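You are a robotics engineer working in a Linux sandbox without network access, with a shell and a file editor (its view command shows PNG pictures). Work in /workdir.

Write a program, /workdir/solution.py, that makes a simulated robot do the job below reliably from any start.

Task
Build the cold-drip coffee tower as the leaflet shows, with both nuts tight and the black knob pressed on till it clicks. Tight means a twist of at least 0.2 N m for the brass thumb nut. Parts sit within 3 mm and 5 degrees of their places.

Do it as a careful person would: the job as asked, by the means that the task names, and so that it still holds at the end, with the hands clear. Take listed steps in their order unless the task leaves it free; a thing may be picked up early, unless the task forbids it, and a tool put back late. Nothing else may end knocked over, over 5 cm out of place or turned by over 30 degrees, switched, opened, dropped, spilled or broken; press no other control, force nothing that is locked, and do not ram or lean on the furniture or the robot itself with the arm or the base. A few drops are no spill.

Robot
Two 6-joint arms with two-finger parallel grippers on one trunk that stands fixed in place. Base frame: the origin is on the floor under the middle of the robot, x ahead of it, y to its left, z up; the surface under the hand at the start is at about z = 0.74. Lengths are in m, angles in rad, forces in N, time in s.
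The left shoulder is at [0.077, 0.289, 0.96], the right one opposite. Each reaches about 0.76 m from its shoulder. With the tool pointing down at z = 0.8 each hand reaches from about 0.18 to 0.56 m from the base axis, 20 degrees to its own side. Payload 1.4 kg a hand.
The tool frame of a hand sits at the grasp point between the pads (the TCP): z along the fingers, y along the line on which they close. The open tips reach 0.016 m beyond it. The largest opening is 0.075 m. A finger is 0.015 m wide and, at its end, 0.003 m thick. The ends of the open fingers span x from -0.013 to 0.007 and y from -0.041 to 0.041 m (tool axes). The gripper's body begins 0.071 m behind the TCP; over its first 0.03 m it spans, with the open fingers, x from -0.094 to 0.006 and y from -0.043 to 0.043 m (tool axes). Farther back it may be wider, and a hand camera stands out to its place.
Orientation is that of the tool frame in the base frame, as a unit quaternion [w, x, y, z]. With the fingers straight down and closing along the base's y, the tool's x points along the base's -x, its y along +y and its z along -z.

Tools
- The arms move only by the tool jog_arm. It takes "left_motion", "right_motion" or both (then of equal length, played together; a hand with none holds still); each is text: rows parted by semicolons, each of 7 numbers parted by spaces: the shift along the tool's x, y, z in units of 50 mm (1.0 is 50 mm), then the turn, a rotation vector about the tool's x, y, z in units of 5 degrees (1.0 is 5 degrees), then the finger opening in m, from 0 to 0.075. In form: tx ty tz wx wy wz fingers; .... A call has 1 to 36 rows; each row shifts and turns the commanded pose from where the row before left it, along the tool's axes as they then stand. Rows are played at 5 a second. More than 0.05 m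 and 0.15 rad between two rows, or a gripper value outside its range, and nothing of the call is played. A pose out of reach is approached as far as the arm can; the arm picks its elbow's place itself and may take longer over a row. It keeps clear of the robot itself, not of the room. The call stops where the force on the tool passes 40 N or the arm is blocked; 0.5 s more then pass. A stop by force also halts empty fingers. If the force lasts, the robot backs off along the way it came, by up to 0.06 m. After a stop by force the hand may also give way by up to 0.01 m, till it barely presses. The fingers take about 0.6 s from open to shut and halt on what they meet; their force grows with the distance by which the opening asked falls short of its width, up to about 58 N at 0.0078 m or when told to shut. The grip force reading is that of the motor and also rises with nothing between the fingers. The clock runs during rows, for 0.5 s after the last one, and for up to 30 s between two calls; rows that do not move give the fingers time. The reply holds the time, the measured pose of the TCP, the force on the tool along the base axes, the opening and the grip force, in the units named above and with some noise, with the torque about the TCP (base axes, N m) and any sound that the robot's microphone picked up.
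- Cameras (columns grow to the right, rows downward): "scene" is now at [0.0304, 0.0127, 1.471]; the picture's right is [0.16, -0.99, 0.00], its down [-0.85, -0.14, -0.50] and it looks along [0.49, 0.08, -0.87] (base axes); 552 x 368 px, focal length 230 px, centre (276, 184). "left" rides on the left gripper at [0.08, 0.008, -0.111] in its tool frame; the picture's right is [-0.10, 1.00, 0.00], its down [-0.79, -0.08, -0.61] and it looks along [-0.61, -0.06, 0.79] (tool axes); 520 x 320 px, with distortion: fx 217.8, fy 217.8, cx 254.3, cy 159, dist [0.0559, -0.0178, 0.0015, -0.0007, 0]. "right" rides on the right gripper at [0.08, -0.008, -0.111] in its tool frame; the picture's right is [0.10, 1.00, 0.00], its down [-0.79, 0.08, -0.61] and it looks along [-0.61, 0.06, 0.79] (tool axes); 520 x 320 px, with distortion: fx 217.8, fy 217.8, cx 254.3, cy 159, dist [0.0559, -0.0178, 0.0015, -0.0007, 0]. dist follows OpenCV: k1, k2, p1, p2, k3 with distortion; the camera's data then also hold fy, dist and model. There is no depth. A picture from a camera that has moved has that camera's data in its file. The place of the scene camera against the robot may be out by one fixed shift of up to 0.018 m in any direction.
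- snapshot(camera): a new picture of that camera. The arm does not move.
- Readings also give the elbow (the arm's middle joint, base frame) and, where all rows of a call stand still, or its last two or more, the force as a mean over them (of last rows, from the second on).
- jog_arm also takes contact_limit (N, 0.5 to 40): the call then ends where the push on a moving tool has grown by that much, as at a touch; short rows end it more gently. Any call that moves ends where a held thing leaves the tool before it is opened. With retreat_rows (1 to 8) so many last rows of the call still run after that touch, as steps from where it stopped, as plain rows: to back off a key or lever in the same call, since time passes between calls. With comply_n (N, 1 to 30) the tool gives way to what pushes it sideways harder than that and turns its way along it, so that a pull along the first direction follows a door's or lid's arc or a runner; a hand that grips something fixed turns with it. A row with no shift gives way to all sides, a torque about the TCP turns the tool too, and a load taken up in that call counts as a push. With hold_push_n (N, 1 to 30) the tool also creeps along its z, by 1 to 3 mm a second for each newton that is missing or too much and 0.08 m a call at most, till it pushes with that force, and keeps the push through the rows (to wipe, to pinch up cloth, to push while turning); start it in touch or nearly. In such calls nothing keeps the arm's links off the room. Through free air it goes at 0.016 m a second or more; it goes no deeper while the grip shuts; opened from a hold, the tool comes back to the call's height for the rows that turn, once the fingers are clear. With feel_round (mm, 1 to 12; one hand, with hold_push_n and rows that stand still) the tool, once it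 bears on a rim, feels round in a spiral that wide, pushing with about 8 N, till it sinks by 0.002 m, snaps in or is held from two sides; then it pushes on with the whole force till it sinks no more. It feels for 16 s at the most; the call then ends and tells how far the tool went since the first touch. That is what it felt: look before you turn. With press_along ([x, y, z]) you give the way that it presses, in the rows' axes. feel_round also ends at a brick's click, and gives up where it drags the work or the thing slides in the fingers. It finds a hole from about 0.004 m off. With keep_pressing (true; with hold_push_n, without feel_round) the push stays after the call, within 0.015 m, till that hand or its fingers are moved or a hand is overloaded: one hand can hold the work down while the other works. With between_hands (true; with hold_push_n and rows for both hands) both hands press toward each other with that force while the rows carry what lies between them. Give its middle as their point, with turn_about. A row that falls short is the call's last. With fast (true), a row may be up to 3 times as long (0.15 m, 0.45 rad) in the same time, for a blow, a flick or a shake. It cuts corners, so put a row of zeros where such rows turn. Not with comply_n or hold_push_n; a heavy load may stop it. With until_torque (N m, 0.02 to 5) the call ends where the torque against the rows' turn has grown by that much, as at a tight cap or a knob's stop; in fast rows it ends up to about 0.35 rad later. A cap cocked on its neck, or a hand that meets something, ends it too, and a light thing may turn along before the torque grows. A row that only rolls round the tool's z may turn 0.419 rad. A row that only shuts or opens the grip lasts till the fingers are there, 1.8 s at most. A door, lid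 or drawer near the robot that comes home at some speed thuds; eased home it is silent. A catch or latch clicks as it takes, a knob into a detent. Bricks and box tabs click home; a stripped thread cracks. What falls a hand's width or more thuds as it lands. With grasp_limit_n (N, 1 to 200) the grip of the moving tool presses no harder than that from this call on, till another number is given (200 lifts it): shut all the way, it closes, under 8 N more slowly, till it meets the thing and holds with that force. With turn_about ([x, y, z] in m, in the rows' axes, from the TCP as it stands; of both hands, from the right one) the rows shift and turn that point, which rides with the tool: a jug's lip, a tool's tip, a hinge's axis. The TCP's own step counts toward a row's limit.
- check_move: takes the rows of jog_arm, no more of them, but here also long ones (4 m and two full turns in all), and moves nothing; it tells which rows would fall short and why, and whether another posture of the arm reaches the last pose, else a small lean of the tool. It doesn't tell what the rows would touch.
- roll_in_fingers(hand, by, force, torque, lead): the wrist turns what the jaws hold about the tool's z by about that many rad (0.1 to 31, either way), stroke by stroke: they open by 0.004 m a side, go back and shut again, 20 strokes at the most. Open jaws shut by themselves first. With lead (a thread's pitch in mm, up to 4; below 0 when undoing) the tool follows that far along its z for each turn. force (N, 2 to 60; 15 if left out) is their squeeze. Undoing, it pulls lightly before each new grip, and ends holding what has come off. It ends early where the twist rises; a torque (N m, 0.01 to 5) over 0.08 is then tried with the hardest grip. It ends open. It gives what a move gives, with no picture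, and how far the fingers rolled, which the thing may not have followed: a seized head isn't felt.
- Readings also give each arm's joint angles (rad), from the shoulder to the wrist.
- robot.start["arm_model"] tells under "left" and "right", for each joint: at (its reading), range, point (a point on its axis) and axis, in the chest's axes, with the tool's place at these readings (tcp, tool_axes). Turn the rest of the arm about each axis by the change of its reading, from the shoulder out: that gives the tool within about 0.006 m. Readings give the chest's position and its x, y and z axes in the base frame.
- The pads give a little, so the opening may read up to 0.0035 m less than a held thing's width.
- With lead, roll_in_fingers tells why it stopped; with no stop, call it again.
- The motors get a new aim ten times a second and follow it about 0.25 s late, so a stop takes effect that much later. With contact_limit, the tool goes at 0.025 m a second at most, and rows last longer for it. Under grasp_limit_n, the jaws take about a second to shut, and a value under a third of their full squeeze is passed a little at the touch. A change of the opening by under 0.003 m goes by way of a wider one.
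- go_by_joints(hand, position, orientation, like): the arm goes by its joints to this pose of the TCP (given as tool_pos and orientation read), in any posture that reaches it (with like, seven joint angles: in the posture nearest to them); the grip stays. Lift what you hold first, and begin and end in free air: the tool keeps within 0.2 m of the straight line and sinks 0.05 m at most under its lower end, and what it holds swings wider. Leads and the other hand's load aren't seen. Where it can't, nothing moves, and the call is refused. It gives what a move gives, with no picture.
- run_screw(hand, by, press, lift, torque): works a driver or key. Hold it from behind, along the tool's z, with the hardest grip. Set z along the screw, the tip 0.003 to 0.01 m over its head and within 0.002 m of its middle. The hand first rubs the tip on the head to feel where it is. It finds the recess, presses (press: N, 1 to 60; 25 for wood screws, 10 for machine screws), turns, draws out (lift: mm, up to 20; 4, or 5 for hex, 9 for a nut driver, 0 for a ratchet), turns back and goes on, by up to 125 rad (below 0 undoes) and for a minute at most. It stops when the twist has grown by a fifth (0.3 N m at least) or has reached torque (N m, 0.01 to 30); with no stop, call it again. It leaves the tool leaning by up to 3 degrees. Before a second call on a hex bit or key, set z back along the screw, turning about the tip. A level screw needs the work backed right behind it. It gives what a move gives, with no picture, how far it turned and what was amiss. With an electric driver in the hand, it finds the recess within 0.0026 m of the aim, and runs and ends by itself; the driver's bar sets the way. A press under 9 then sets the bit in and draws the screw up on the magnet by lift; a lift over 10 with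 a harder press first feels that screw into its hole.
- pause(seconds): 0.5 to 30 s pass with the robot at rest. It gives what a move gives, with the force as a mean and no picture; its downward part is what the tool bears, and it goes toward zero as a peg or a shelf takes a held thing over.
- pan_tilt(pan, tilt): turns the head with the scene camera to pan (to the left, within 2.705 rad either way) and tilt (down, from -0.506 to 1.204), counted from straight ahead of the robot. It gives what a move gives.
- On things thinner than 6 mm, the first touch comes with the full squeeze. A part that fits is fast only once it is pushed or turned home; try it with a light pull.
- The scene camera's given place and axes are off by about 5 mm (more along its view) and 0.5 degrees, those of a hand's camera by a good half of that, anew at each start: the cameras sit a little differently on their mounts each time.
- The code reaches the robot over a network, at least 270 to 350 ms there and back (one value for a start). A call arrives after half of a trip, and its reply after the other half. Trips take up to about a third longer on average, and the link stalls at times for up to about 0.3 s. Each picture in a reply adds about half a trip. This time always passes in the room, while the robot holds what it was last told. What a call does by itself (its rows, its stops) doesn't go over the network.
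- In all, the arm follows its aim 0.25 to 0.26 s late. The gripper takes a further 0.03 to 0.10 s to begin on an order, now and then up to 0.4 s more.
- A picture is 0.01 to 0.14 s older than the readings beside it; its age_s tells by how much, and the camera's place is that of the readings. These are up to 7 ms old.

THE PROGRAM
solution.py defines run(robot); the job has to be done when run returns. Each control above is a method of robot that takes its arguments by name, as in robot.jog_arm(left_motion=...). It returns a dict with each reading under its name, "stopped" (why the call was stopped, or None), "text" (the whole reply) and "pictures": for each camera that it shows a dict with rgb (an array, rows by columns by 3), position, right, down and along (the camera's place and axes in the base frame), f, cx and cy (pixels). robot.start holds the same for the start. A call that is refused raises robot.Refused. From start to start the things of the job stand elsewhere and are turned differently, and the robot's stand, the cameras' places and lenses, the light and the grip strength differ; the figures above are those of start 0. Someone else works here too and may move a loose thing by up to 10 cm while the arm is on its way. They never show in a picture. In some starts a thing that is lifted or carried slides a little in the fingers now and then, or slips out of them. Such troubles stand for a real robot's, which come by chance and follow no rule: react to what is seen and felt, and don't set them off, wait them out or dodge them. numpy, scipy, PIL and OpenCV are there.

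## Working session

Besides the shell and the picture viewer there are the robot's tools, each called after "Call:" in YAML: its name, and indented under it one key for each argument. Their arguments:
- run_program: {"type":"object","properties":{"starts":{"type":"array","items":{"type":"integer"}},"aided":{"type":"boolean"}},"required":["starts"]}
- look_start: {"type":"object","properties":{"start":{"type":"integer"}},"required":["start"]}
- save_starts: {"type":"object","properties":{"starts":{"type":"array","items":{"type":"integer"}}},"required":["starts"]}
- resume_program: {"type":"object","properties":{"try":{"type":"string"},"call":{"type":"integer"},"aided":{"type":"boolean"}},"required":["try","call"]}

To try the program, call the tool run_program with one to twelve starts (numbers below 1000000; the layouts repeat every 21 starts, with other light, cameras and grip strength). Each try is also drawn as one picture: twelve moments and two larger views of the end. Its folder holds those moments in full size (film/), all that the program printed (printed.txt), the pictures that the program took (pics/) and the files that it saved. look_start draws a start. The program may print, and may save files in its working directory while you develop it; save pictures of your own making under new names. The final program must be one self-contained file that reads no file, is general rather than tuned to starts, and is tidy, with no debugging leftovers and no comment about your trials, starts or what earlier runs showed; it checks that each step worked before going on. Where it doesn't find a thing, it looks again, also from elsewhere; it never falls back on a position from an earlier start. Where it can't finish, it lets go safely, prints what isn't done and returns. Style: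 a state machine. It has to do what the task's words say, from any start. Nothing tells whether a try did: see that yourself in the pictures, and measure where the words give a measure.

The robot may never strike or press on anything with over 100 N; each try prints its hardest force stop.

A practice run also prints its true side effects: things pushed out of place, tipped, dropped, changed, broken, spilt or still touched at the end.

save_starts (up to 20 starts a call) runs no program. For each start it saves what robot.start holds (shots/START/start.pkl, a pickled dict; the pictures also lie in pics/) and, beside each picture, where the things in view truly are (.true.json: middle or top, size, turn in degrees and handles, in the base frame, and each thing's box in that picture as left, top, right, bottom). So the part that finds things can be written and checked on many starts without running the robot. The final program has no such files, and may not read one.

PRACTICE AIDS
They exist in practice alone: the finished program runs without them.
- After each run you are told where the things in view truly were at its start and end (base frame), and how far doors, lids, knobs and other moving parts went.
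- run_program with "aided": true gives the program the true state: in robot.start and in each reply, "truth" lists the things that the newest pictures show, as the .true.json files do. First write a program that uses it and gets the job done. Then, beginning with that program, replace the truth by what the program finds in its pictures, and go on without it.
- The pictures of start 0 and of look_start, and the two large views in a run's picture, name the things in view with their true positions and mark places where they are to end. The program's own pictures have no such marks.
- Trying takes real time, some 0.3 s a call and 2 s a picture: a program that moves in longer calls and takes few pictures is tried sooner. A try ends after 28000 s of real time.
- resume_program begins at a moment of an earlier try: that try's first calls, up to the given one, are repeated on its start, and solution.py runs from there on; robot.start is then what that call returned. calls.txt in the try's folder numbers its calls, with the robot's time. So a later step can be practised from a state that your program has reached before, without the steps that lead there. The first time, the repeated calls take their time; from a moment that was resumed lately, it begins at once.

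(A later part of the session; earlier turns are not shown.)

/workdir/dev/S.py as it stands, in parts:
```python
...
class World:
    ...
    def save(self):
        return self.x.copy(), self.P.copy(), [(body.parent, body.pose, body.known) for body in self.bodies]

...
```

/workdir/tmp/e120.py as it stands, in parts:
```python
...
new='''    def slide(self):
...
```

View /workdir/runs/046_start70/film.png

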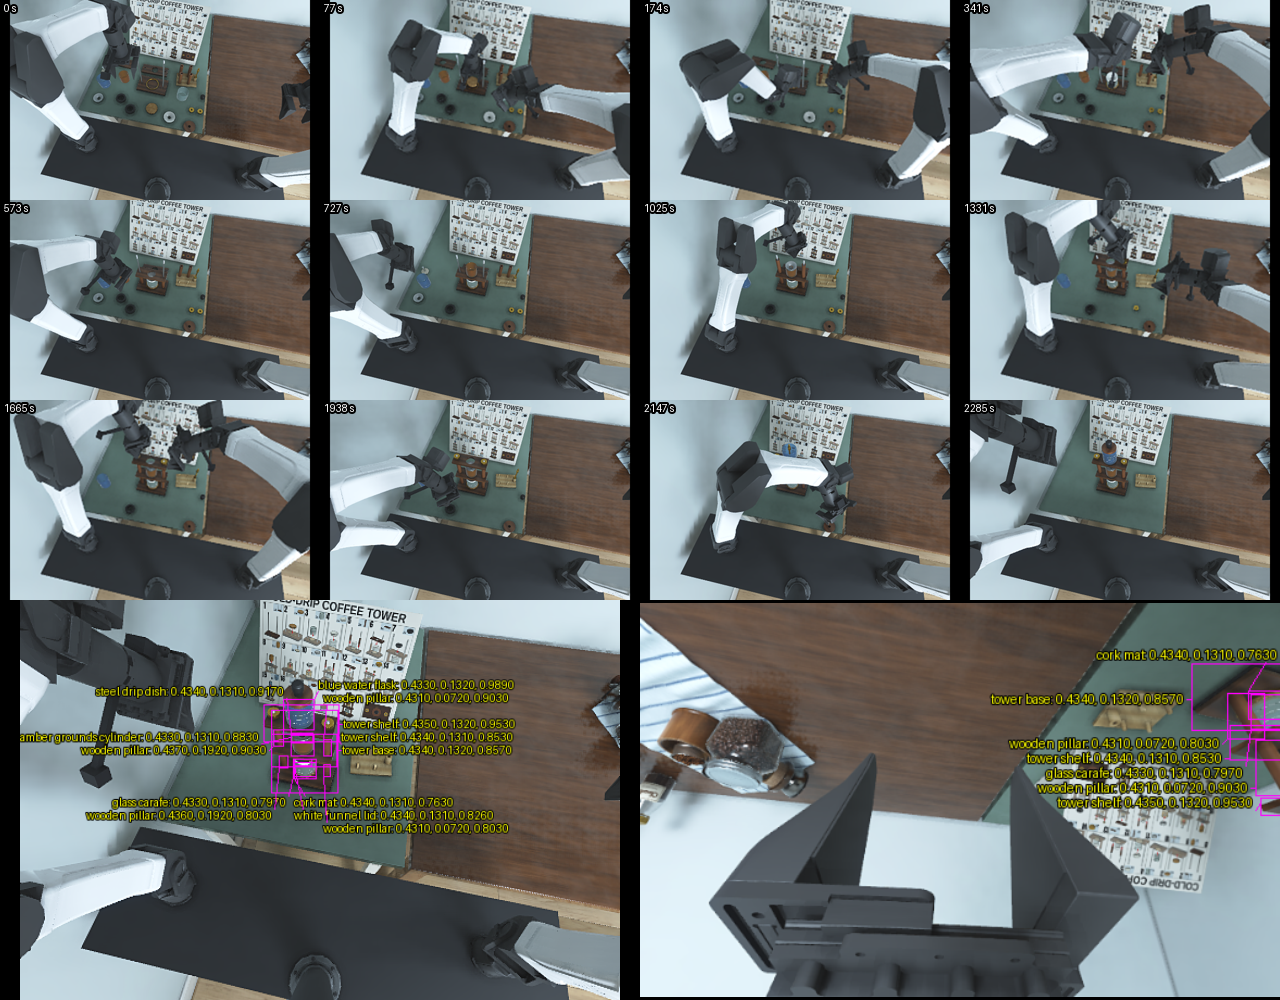

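View /workdir/runs/046_start71/film.png

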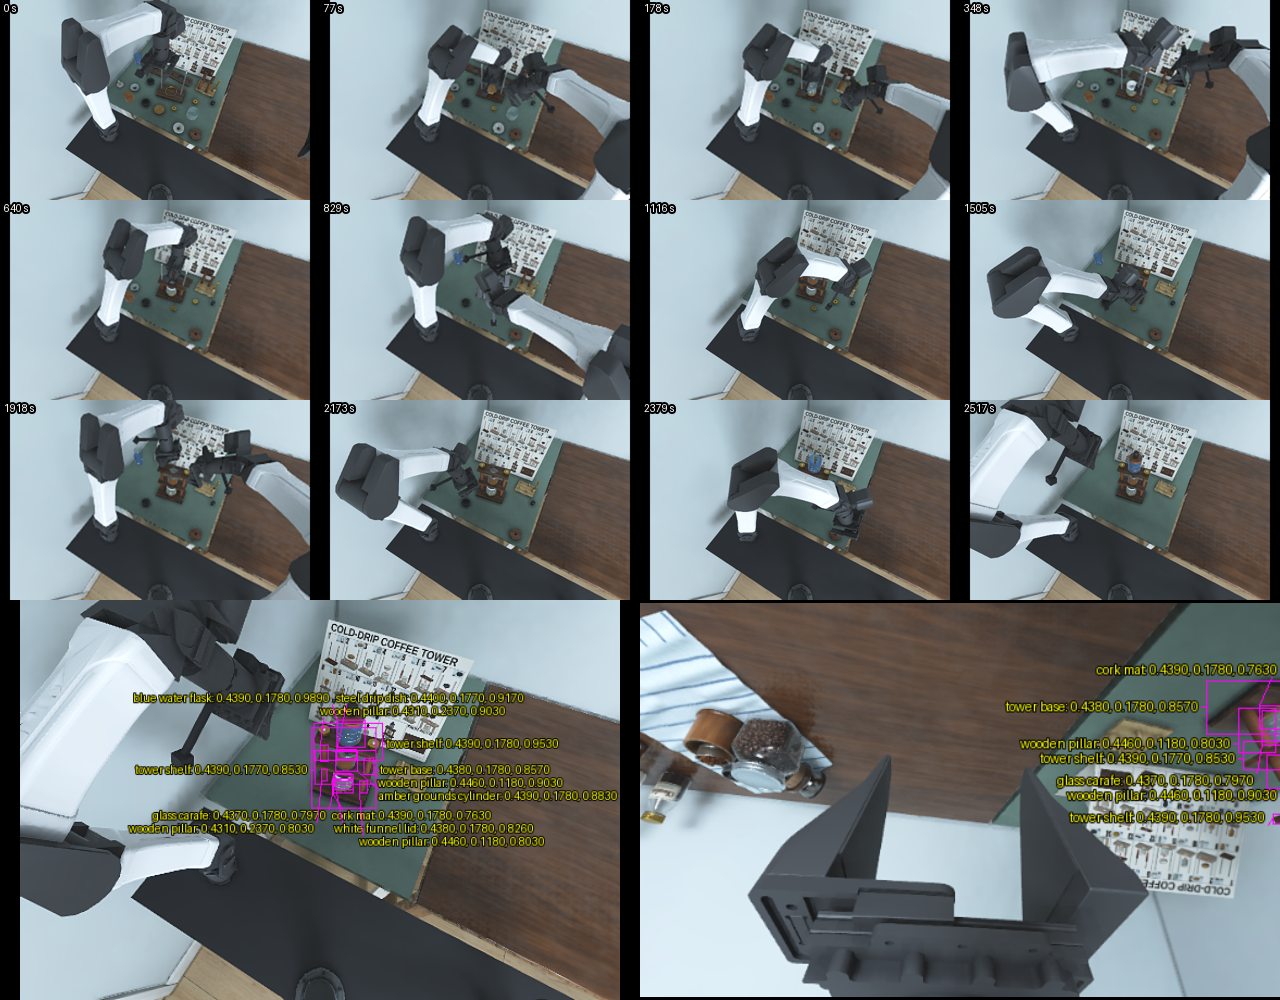

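```bash
cd /workdir; timeout 20 python3 - <<'E'
import glob
from PIL import Image, ImageDraw
ds=sorted(glob.glob('runs/045_start*')+glob.glob('runs/046_start*'))
out=Image.new('RGB',(1500,1000))
for i,d in enumerate(ds[:6]):
    f=sorted(glob.glob(d+'/film/11_*.png'))[-1]
    im=Image.open(f).convert('RGB'); w,h=im.size
    c=im.crop((int(w*.33),int(h*.05),int(w*.70),int(h*.605))).resize((500,500),Image.LANCZOS)
    ImageDraw.Draw(c).text((5,5),d,fill=(255,0,0))
    out.paste(c,((i%3)*500,(i//3)*500))
out.save('tmp/ends_66_71.png')
E
```

```text
(no output)
```

View /workdir/tmp/ends_66_71.png

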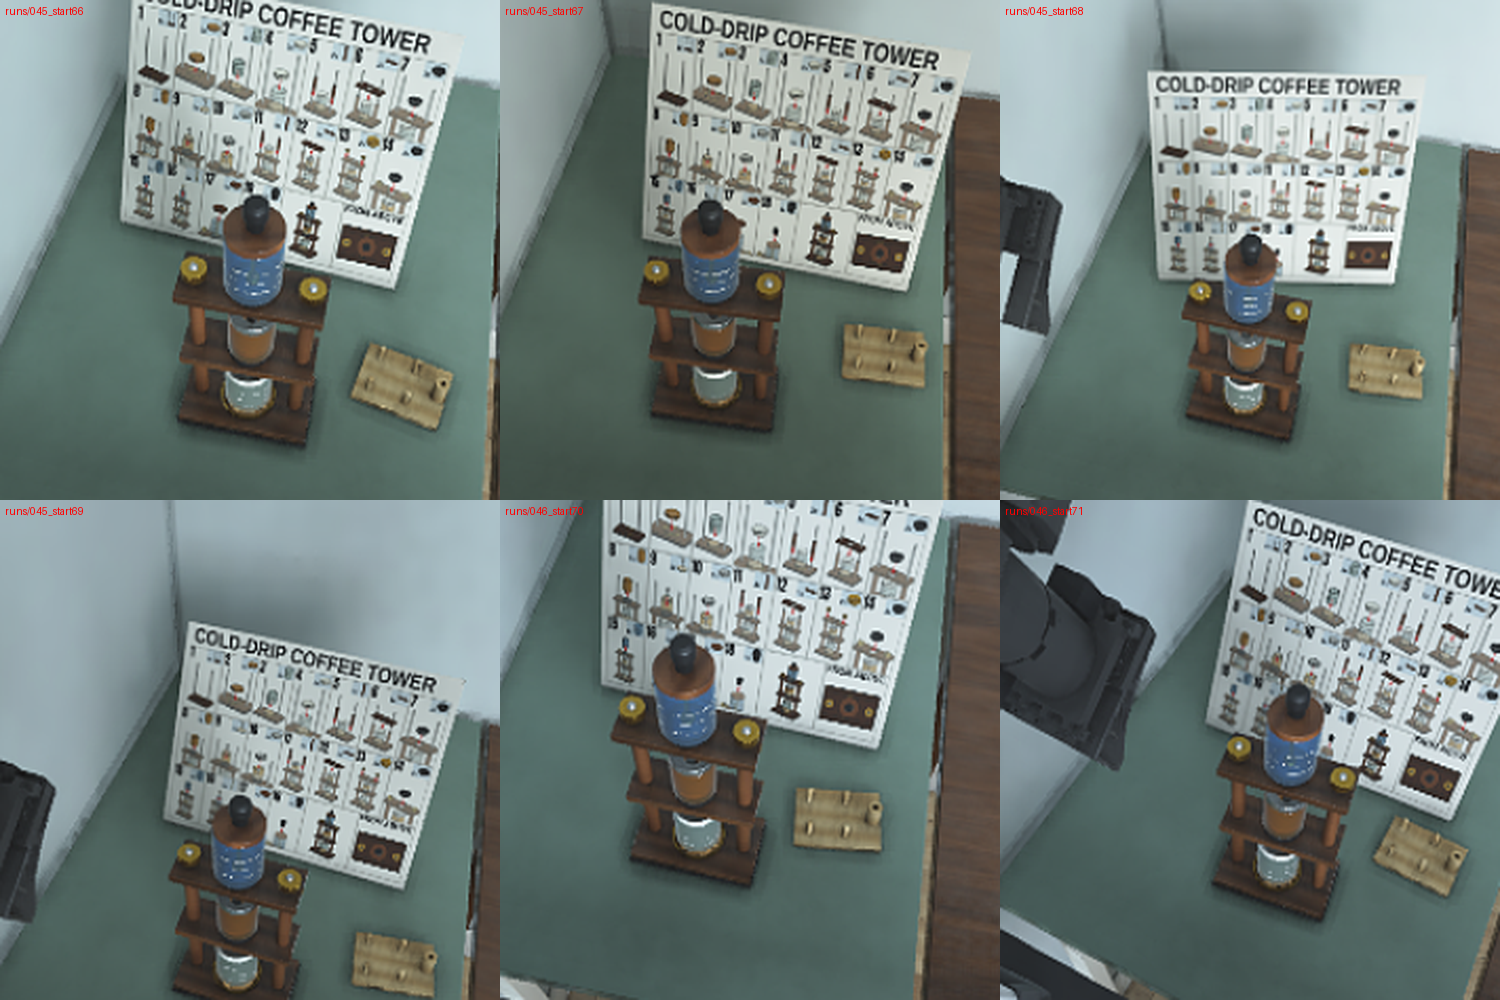

